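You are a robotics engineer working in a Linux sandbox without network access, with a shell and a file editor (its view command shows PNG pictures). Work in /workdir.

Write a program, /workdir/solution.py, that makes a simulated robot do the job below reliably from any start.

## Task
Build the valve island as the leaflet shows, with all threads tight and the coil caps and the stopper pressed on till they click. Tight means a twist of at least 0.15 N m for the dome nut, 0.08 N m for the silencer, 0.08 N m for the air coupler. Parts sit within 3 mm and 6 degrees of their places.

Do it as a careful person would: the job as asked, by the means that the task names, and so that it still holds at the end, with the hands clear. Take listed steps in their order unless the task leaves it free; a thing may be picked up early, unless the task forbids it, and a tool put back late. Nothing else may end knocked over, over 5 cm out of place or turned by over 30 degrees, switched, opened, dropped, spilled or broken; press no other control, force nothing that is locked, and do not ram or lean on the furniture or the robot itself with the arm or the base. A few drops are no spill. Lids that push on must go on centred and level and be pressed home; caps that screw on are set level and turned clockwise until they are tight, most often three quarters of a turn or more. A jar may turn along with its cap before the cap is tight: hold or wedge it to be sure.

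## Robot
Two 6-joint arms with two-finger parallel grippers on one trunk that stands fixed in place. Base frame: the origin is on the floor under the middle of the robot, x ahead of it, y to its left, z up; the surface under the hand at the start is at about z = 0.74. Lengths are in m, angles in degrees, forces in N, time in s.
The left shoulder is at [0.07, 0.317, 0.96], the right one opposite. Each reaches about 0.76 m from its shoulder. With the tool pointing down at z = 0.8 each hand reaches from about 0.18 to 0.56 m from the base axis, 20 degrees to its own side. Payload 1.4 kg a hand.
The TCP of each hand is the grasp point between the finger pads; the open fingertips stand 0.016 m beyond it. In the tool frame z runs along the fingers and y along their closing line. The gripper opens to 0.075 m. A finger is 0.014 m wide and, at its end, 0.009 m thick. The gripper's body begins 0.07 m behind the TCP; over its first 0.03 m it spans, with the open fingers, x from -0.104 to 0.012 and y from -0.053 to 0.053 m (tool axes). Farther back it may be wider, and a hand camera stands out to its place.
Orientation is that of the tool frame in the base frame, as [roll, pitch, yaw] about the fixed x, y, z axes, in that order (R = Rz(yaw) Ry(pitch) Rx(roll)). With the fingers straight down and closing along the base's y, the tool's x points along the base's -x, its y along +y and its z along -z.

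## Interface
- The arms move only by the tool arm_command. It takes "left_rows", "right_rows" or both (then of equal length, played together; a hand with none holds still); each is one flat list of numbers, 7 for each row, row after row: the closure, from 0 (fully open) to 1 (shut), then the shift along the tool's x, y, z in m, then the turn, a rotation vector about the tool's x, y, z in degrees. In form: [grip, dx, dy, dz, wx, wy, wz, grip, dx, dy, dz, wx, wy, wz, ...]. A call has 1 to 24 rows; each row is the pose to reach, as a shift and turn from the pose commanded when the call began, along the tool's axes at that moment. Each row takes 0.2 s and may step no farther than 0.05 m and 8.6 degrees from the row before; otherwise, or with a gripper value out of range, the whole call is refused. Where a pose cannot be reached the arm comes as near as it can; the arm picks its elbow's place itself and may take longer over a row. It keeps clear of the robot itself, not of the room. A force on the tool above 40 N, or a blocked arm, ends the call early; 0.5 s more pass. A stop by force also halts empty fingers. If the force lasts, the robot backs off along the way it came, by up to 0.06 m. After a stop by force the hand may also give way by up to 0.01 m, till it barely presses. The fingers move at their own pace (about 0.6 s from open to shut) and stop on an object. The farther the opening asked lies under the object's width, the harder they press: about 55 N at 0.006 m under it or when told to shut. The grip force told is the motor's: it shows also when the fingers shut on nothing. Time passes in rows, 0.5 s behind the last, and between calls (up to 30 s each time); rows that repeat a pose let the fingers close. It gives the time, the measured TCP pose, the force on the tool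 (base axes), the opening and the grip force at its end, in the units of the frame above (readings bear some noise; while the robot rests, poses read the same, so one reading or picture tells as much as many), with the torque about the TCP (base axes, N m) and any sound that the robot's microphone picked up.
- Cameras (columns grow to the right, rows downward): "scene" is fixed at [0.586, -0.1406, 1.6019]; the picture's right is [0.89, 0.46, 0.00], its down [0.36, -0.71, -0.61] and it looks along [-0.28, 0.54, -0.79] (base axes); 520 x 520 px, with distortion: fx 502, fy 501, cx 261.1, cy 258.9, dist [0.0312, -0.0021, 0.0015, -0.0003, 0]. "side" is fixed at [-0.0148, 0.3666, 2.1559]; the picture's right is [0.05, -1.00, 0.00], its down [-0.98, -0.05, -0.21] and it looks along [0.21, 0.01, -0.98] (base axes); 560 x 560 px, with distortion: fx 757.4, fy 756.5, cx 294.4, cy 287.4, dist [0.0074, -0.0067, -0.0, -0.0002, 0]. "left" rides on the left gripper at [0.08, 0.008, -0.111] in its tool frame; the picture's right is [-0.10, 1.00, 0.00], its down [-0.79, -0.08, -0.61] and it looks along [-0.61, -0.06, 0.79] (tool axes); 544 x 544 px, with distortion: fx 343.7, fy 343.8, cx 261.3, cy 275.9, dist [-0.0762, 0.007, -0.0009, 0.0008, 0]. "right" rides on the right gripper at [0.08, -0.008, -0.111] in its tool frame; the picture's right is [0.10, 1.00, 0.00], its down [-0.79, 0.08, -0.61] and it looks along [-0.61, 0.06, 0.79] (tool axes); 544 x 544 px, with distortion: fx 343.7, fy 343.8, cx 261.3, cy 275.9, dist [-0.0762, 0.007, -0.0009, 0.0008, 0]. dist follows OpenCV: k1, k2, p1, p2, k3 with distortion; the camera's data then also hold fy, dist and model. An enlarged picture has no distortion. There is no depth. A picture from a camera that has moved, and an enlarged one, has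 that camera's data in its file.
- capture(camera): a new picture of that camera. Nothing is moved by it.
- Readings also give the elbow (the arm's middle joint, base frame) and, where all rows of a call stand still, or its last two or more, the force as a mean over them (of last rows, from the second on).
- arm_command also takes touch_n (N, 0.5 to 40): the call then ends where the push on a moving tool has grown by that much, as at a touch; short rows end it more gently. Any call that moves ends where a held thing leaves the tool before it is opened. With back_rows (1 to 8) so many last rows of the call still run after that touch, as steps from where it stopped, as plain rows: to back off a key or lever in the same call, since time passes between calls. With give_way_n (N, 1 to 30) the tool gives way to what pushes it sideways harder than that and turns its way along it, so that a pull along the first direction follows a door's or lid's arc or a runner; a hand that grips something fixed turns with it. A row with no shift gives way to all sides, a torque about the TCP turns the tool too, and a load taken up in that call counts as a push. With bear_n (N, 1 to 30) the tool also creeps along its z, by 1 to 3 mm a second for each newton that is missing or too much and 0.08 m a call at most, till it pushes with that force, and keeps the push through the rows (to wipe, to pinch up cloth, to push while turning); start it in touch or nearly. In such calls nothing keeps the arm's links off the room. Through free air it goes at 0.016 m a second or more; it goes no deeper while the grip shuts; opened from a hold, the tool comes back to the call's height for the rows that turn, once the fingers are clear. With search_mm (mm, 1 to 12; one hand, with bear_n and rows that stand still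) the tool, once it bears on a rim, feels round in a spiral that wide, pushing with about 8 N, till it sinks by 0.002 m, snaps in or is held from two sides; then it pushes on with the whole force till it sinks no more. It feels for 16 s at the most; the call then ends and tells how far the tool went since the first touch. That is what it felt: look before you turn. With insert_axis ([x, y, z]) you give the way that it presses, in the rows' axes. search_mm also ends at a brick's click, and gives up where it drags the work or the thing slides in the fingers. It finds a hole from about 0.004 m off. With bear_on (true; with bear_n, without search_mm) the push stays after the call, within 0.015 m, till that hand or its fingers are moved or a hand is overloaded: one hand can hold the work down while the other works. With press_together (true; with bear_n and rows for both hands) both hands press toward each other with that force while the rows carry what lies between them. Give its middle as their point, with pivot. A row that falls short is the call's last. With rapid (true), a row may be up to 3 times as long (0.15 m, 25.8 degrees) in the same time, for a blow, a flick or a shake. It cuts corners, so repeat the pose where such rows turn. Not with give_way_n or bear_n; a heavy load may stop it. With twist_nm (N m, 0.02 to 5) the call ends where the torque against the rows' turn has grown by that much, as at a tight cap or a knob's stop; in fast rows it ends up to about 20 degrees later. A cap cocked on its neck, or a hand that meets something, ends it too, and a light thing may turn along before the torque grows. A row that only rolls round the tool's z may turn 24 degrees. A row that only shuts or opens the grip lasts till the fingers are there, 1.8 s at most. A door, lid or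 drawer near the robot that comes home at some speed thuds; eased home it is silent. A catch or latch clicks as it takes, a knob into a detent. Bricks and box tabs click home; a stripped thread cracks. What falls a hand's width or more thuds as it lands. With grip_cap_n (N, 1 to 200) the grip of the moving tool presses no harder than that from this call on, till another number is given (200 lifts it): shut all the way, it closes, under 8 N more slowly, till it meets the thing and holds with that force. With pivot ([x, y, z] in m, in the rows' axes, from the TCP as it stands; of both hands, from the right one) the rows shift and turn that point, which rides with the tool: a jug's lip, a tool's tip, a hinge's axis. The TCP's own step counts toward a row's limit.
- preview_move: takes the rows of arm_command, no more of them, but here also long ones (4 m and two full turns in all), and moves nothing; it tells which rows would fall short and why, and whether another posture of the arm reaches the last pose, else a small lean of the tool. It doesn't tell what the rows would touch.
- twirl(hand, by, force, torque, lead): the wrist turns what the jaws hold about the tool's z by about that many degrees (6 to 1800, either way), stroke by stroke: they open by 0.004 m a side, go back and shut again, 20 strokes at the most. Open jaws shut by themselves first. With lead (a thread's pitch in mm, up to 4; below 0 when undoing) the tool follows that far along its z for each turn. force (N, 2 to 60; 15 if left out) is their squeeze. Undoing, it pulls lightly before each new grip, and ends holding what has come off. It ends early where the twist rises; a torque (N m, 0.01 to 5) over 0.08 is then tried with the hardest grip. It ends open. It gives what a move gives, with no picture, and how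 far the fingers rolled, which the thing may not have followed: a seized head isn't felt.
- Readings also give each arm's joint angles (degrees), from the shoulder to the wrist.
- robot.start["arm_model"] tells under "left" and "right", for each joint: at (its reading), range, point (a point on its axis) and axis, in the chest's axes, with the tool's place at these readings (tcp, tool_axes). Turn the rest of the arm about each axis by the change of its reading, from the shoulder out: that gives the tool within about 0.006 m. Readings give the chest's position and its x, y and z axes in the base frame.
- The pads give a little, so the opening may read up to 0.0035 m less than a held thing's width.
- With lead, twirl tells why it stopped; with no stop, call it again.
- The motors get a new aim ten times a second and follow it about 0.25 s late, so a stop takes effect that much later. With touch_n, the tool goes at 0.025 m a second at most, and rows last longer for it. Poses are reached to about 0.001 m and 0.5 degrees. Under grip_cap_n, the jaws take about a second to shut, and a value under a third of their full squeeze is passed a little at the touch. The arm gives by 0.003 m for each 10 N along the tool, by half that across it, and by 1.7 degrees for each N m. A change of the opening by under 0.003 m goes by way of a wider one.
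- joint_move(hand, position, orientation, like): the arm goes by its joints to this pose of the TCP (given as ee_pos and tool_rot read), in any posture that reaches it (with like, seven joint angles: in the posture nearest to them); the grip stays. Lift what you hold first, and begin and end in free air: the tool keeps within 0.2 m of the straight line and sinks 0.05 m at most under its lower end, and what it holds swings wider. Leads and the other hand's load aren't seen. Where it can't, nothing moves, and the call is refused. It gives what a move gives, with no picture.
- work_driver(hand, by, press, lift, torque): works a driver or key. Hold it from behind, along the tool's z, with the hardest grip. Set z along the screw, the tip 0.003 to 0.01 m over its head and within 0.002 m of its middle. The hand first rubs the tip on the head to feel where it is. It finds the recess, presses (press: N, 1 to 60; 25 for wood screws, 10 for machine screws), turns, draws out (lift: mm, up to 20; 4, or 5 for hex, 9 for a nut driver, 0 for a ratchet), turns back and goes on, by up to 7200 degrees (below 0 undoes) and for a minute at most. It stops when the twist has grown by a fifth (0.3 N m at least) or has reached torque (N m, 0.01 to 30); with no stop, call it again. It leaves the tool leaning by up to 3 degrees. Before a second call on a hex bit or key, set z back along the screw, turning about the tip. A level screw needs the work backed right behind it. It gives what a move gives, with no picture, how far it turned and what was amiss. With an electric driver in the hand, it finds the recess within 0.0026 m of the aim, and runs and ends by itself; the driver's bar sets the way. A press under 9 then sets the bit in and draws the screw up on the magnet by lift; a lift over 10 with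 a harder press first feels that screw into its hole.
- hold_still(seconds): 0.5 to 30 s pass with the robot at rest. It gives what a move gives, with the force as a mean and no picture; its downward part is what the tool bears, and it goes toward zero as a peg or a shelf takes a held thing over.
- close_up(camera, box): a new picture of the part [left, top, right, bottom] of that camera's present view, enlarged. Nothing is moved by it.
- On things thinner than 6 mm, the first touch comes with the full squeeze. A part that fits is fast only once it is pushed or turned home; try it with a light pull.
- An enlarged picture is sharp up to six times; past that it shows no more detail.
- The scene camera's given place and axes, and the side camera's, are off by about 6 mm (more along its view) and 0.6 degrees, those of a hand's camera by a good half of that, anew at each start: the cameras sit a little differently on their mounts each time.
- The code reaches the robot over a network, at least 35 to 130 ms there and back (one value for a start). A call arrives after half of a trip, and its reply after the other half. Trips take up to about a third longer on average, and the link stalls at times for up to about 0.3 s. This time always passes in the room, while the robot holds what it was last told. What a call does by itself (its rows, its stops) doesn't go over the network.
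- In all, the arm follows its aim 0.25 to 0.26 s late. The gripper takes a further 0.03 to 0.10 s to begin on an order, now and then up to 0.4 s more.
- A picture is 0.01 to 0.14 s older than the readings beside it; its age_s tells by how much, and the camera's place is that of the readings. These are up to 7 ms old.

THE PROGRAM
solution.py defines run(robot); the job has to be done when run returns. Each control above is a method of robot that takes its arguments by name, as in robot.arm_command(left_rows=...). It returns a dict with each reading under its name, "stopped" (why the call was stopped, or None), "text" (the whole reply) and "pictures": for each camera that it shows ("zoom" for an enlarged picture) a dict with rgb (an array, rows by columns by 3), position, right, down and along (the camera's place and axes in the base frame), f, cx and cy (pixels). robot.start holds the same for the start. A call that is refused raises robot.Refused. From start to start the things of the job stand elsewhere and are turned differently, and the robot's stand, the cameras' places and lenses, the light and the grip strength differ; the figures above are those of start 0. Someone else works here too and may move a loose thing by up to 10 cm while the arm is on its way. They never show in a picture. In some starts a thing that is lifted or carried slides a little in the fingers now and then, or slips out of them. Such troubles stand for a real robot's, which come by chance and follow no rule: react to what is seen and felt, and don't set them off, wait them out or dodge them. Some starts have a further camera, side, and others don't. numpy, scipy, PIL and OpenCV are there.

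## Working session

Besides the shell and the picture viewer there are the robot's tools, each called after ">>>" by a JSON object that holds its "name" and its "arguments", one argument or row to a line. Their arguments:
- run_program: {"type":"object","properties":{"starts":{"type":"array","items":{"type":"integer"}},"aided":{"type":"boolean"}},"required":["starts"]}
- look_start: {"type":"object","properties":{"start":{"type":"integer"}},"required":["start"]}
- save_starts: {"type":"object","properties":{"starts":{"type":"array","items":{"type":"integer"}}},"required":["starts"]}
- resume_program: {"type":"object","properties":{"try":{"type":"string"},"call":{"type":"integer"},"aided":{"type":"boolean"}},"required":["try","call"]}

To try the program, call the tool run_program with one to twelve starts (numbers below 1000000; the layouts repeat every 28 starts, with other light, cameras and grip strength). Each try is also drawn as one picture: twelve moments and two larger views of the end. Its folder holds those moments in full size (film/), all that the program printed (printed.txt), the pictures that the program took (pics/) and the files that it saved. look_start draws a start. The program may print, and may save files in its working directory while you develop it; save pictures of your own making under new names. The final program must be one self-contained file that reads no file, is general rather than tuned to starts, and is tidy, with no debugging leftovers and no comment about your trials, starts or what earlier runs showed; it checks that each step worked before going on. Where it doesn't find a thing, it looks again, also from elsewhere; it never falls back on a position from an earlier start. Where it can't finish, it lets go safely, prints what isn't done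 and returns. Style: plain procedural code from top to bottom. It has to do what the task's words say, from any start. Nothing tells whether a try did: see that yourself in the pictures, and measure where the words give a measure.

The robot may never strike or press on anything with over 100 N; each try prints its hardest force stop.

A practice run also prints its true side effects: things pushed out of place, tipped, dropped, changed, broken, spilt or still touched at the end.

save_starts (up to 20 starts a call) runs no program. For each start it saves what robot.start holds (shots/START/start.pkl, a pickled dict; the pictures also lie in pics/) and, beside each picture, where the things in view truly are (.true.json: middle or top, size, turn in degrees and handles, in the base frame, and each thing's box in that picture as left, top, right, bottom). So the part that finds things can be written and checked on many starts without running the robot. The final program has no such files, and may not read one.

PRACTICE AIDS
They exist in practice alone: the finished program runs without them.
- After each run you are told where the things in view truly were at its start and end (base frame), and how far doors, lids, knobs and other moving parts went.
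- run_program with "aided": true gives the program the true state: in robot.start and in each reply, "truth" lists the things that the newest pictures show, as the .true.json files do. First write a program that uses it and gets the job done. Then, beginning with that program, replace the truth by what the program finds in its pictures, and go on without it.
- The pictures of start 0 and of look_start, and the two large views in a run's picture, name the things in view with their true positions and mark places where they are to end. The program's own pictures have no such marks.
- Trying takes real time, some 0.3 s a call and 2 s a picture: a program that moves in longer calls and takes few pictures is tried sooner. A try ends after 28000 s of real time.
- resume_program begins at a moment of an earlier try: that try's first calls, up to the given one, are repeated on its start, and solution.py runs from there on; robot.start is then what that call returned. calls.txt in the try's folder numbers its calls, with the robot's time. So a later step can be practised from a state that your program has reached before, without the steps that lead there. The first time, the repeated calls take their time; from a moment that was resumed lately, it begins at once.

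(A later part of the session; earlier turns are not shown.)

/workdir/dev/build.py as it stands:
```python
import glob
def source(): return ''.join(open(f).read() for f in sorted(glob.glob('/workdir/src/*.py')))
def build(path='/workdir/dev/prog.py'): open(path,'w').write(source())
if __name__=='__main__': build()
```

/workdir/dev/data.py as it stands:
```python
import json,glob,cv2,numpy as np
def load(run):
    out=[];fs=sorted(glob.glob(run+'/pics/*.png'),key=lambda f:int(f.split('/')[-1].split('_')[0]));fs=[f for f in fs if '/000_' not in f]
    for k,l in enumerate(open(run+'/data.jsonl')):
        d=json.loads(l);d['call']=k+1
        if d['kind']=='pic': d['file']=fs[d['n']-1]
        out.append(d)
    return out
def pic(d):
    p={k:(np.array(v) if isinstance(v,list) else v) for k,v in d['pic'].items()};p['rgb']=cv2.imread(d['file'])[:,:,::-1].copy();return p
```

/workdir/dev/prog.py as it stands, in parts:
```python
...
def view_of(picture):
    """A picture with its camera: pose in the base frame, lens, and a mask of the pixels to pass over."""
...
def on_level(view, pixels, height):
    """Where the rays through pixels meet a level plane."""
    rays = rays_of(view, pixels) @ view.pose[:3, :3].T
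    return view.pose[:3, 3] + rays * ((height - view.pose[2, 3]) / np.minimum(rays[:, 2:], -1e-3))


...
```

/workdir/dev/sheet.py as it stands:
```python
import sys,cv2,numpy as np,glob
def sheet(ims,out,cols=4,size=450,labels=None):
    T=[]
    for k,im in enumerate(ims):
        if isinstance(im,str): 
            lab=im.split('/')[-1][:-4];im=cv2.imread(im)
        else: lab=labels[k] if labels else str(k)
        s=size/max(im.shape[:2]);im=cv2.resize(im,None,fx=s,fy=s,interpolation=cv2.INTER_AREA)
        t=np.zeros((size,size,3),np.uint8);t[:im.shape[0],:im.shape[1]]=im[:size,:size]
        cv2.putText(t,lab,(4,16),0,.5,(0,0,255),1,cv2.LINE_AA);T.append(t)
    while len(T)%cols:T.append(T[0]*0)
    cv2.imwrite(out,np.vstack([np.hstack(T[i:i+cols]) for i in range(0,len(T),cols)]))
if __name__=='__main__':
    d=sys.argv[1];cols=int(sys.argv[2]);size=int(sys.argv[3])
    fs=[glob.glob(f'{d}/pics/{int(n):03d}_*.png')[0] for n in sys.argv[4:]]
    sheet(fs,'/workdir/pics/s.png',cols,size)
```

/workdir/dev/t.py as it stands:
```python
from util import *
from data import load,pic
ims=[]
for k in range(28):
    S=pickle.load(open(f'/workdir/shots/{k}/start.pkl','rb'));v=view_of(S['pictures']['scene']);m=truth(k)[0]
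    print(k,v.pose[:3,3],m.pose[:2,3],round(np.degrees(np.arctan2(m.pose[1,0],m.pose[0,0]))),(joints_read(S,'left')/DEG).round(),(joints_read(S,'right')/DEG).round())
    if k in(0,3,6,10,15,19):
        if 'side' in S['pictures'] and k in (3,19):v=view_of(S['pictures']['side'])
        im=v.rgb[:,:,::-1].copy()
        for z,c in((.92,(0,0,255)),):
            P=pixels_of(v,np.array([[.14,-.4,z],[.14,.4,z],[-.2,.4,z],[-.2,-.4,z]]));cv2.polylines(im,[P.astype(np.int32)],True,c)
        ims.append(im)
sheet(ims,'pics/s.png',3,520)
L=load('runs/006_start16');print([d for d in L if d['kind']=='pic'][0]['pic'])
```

View /workdir/pics/s.png

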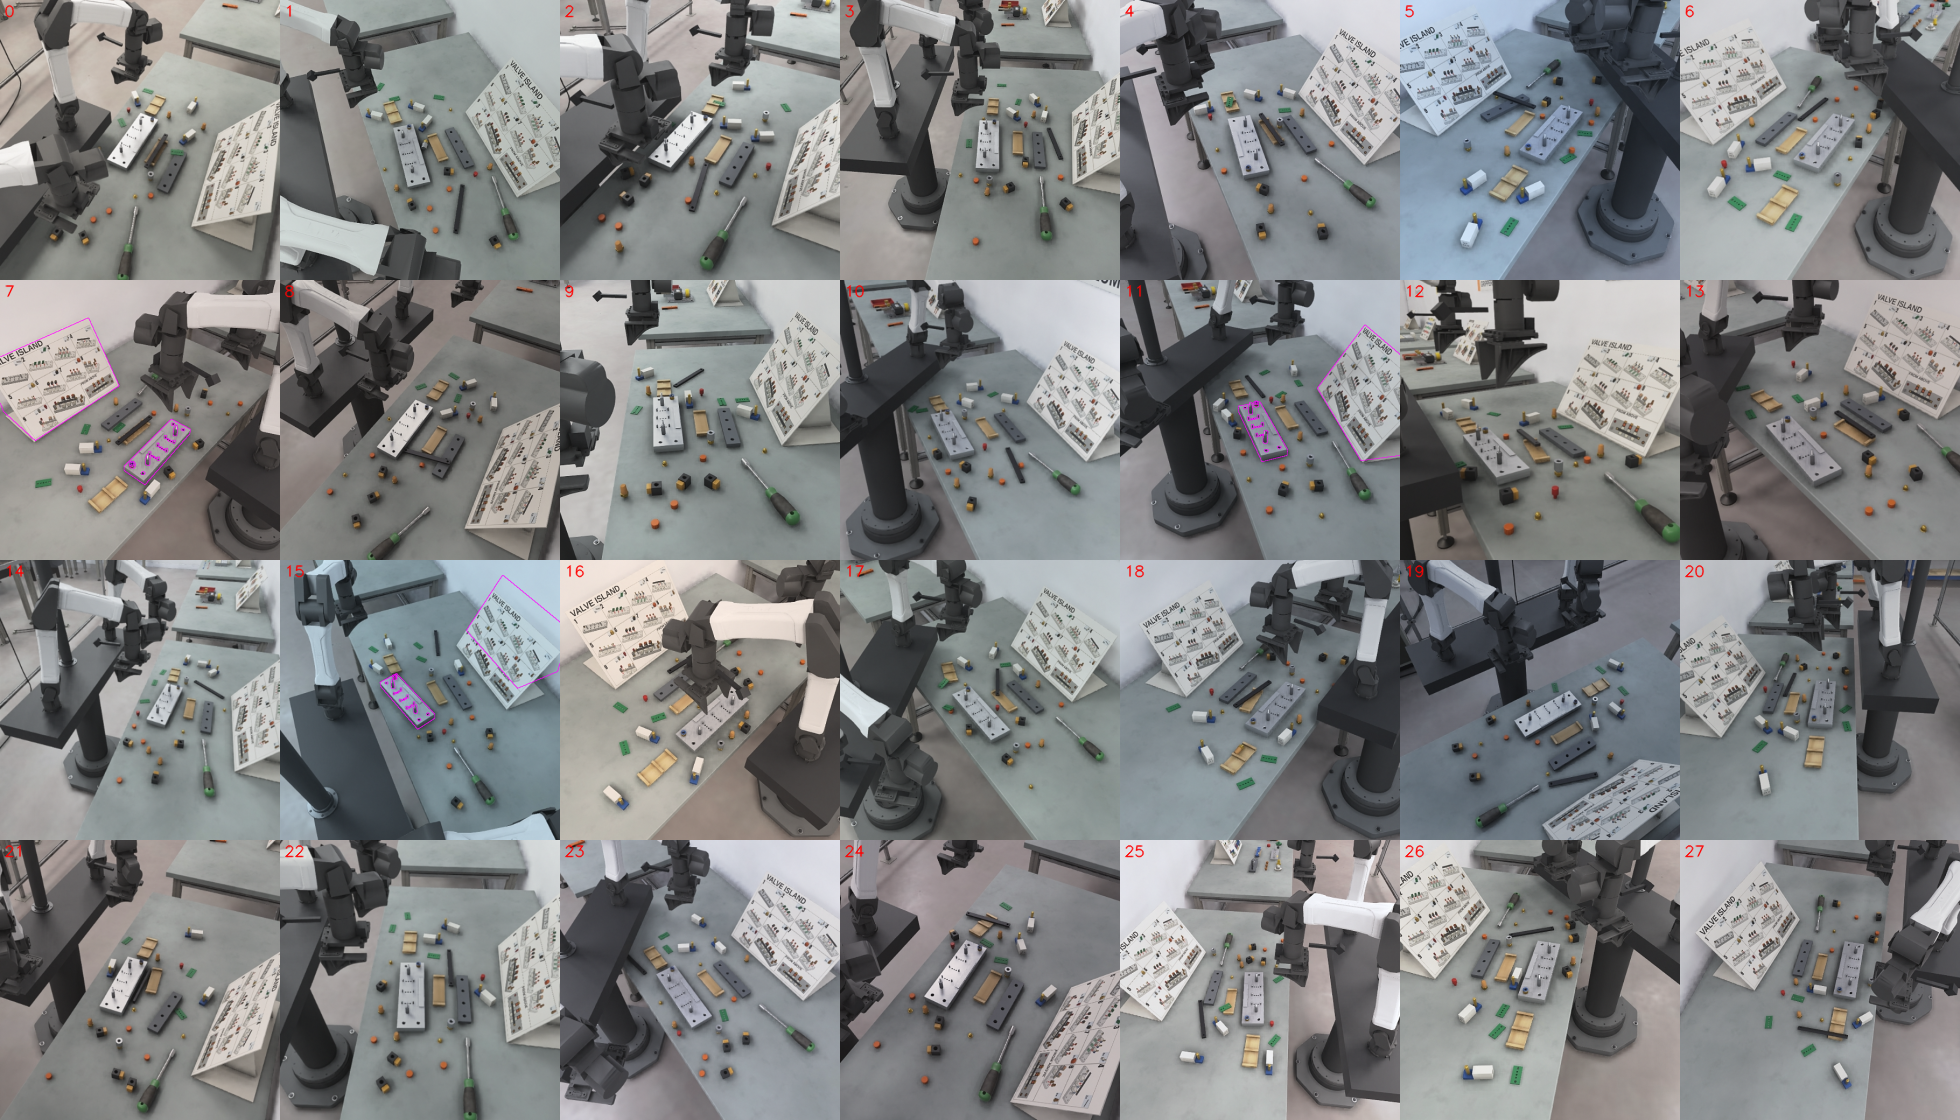

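```bash
cd /workdir; rm -f pics/s.png; OMP_NUM_THREADS=1 python dev/t.py
```

```text
0 [ 0.59 -0.14  1.6 ] [0.27 0.42] -91 [ 60.   2. 106.  71.   0. -60.] [ 52.  31.  69.  80.   1. -51.]
1 [ 0.3  -0.55  1.69] [ 0.46 -0.04] -96 [-29.  12.  96.  72.  -1.  28.] [-33.   6.  96.  78.  -0.  33.]
2 [ 0.66 -0.34  1.45] [0.25 0.29] -92 [ 19.  11.  96.  72.  -0. -18.] [ 51.  29.  71.  79.   0. -50.]
3 [ 0.45 -0.96  1.49] [ 0.41 -0.21] -87 [-47.  22.  77.  80.   1.  46.] [ 10.   5. 104.  71.   1.  -9.]
4 [ 0.22 -0.73  1.51] [ 0.47 -0.05] 81 [-33.  19.  86.  75.  -0.  32.] [ 39.   7.  87.  85.   1. -39.]
5 [0.67 0.81 1.42] [0.43 0.07] -135 [-6.  0. 93. 86.  1.  5.] [ 48.  25.  78.  77.   0. -48.]
6 [0.63 0.76 1.39] [0.41 0.03] -133 [-32.  17.  82.  81.  -1.  31.] [ 31.  16.  90.  74.   0. -31.]
7 [-0.    0.89  1.53] [0.36 0.41] -87 [ 18.   8.  92.  80.   1. -18.] [ 54.  36.  61.  83.   0. -53.]
8 [ 0.77 -0.7   1.61] [ 0.41 -0.2 ] -90 [ 19.   7. 102.  72.   1. -18.] [ 11.   7. 101.  72.   1. -11.]
9 [ 0.49 -0.8   1.36] [0.47 0.07] -89 [-6. 18. 88. 74.  0.  6.] [-26.   6.  96.  78.  -0.  26.]
10 [ 0.92 -1.06  1.56] [ 0.4  -0.07] -47 [-34.  21.  84.  75.   0.  34.] [-36.   5. 104.  71.  -1.  35.]
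11 [ 0.79 -0.79  1.44] [ 0.45 -0.08] -46 [-16.  22.  82.  76.  -0.  16.] [-31.   6. 103.  72.  -1.  31.]
12 [ 0.06 -0.91  1.13] [ 0.3 -0.2] -90 [ 13.   7. 101.  72.   1. -12.] [ -8.  -4. 105.  78.   0.   9.]
13 [ 0.56 -0.82  1.42] [ 0.41 -0.05] -51 [-20.  18.  87.  75.   1.  19.] [-30.   5.  94.  81.  -1.  30.]
14 [ 0.58 -0.83  1.49] [ 0.47 -0.05] -97 [-32.  17.  89.  74.   1.  31.] [ 28.  12.  96.  72.   0. -28.]
15 [ 0.11 -0.35  1.72] [0.34 0.33] -77 [ 62.  20.  85.  75.   0. -62.] [ -9.   8. 102.  72.  -1.   8.]
16 [0.02 0.77 1.62] [0.35 0.35] -90 [ 21.   8. 100.  72.   1. -22.] [ 52.  32.  67.  81.   0. -51.]
17 [ 0.62 -0.86  1.82] [0.43 0.07] -45 [-23.   2.  92.  86.  -0.  22.] [-22.   7. 103.  72.  -1.  21.]
18 [-0.16  1.26  1.61] [0.32 0.41] -90 [ 14.   4. 104.  71.   1. -15.] [ 52.  33.  66.  81.   1. -51.]
19 [ 0.91 -0.38  1.68] [ 0.47 -0.06] -89 [-26.   7.  93.  80.   1.  26.] [ 29.  12.  96.  72.   1. -28.]
20 [0.24 1.12 1.35] [0.3  0.35] -90 [ 12.   6.  91.  82.  -0. -13.] [ 54.  37.  59.  84.  -0. -53.]
21 [ 0.81 -1.02  1.79] [ 0.41 -0.18] -88 [-47.  21.  82.  76.   0.  46.] [-50.   3.  92.  85.  -0.  49.]
22 [ 0.53 -0.66  1.53] [ 0.48 -0.07] -87 [-31.  16.  90.  74.   0.  31.] [ 27.  10.  88.  82.   1. -27.]
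23 [ 0.58 -0.56  1.62] [ 0.41 -0.05] -47 [-14.  10.  98.  72.   1.  13.] [-26.   7. 102.  72.  -1.  26.]
24 [ 0.71 -0.13  1.56] [0.36 0.36] -89 [ 62.  20.  85.  74.   1. -62.] [ 51.  30.  71.  79.   0. -50.]
25 [0.39 0.69 1.56] [0.48 0.06] -84 [-29.  13.  87.  80.  -0.  29.] [-36.   6.  96.  79.  -1.  35.]
26 [0.86 0.71 1.48] [0.46 0.1 ] -135 [-6. 13. 94. 73.  0.  6.] [ 47.  21.  83.  76.   1. -46.]
27 [0.34 1.03 1.62] [0.35 0.4 ] -90 [ 63.  22.  82.  75.   0. -62.] [ 55.  38.  58.  84.  -0. -54.]
{'position': [0.2274, 0.3789, 0.9519], 'right': [0.1964, 0.9804, 0.0159], 'down': [0.7514, -0.1609, 0.6399], 'along': [0.6299, -0.1137, -0.7683], 'f': 343.7, 'cx': 261.3, 'cy': 275.9, 'fy': 343.8, 'dist': [-0.0762, 0.007, -0.0009, 0.0008, 0.0], 'model': 'radial', 'age_s': 0.079}
```

View /workdir/pics/s.png

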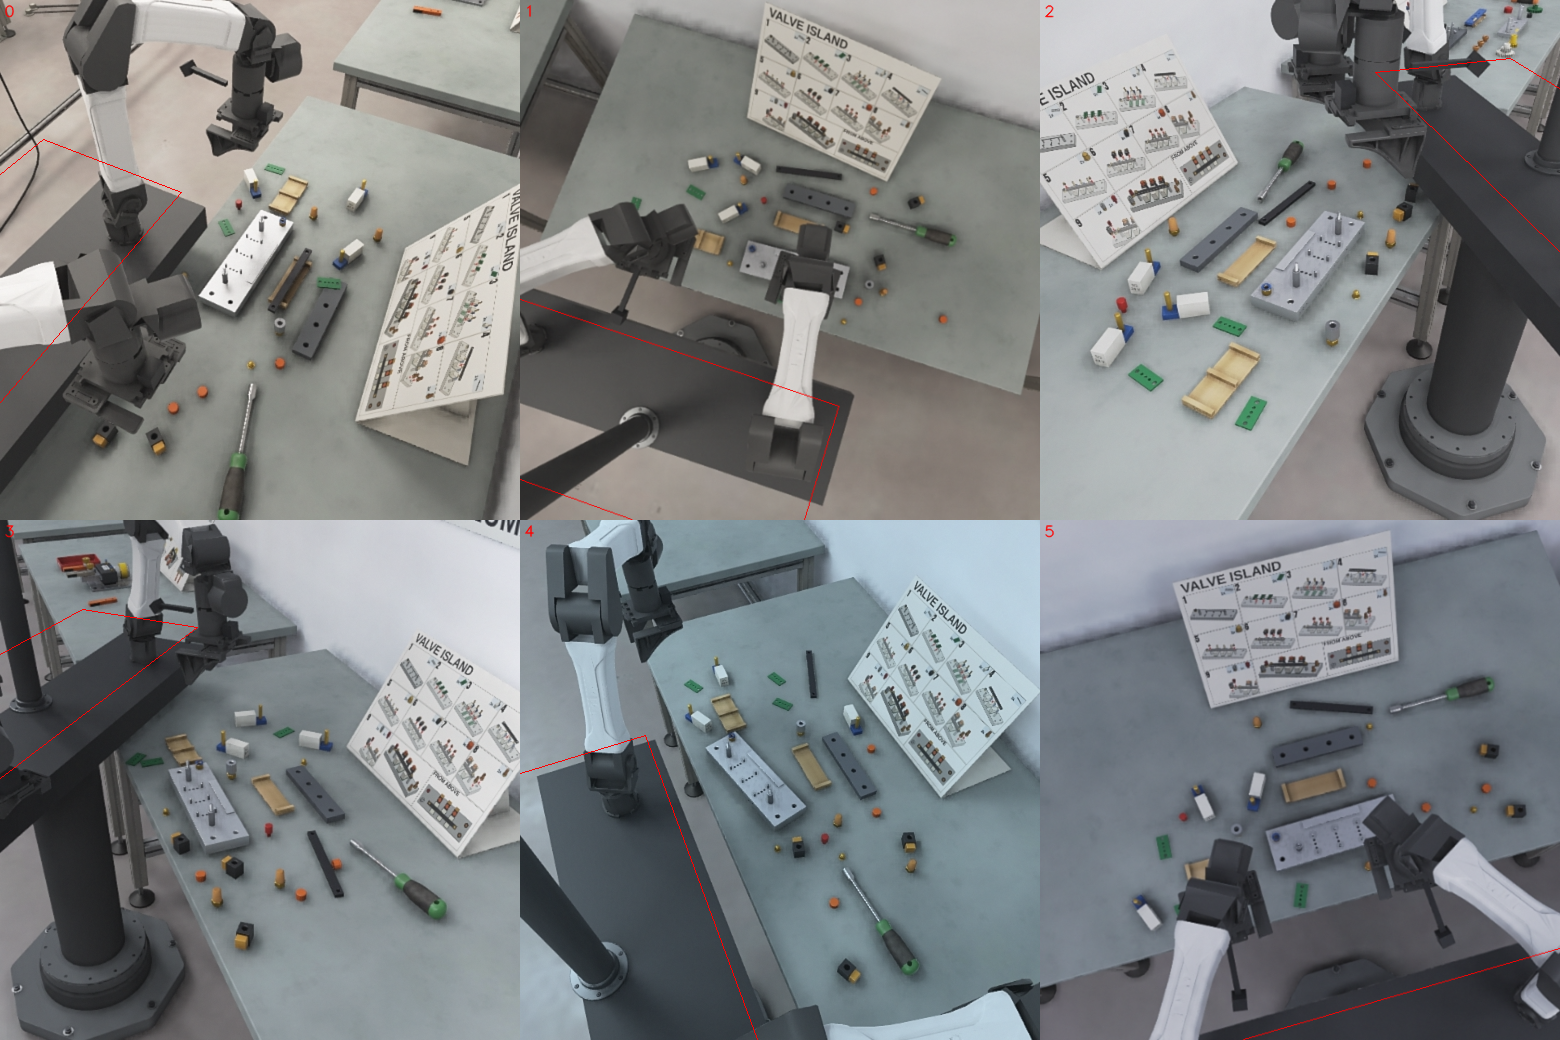

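```bash
cd /workdir; cat > dev/t.py <<'E'
from util import *
V=lambda k,c:view_of(pickle.load(open(f'/workdir/shots/{k}/start.pkl','rb'))['pictures'][c])
for z in (.86,.87,.88,.89,.90,.92):
    print(z,on_level(V(0,'scene'),[207,207],z)[0]*1000,on_level(V(15,'scene'),[135,221],z)[0]*1000,on_level(V(15,'scene'),[17,256],z)[0]*1000,on_level(V(3,'side'),np.array([333,393])*560/520,z)[0]*1000,on_level(V(6,'scene'),[378,166],z)[0]*1000,on_level(V(3,'side'),np.array([120,425])*560/520,z)[0]*1000)
for z in (.8,.82,.84,.86):print(z,on_level(V(0,'scene'),[207,228],z)[0]*1000,on_level(V(6,'scene'),[378,200],z)[0]*1000)
E
OMP_NUM_THREADS=1 python dev/t.py
```

```text
0.86 [168.38 435.49 860.  ] [157.19 432.09 860.  ] [-81.88 434.86 860.  ] [ 170.09 -430.11  860.  ] [172.82 -82.43 860.  ] [-40.65  -0.52 860.  ]
0.87 [174.01 427.73 870.  ] [156.62 422.96 870.  ] [-79.67 425.7  870.  ] [ 170.9  -428.45  870.  ] [181.53 -66.45 870.  ] [-37.74  -3.13 870.  ]
0.88 [179.64 419.96 880.  ] [156.05 413.83 880.  ] [-77.45 416.54 880.  ] [ 171.72 -426.78  880.  ] [190.24 -50.47 880.  ] [-34.83  -5.74 880.  ]
0.89 [185.27 412.19 890.  ] [155.48 404.7  890.  ] [-75.23 407.38 890.  ] [ 172.54 -425.12  890.  ] [198.95 -34.49 890.  ] [-31.92  -8.35 890.  ]
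0.9 [190.9  404.43 900.  ] [154.91 395.57 900.  ] [-73.01 398.22 900.  ] [ 173.36 -423.46  900.  ] [207.66 -18.52 900.  ] [-29.01 -10.95 900.  ]
0.92 [202.16 388.9  920.  ] [153.78 377.31 920.  ] [-68.57 379.89 920.  ] [ 174.99 -420.14  920.  ] [225.08  13.44 920.  ] [-23.18 -16.17 920.  ]
0.8 [165.92 429.62 800.  ] [175.57 -57.64 800.  ]
0.82 [176.4 415.4 820. ] [191.11 -29.79 820.  ]
0.84 [186.87 401.17 840.  ] [206.66  -1.94 840.  ]
0.86 [197.35 386.95 860.  ] [222.2   25.91 860.  ]
```

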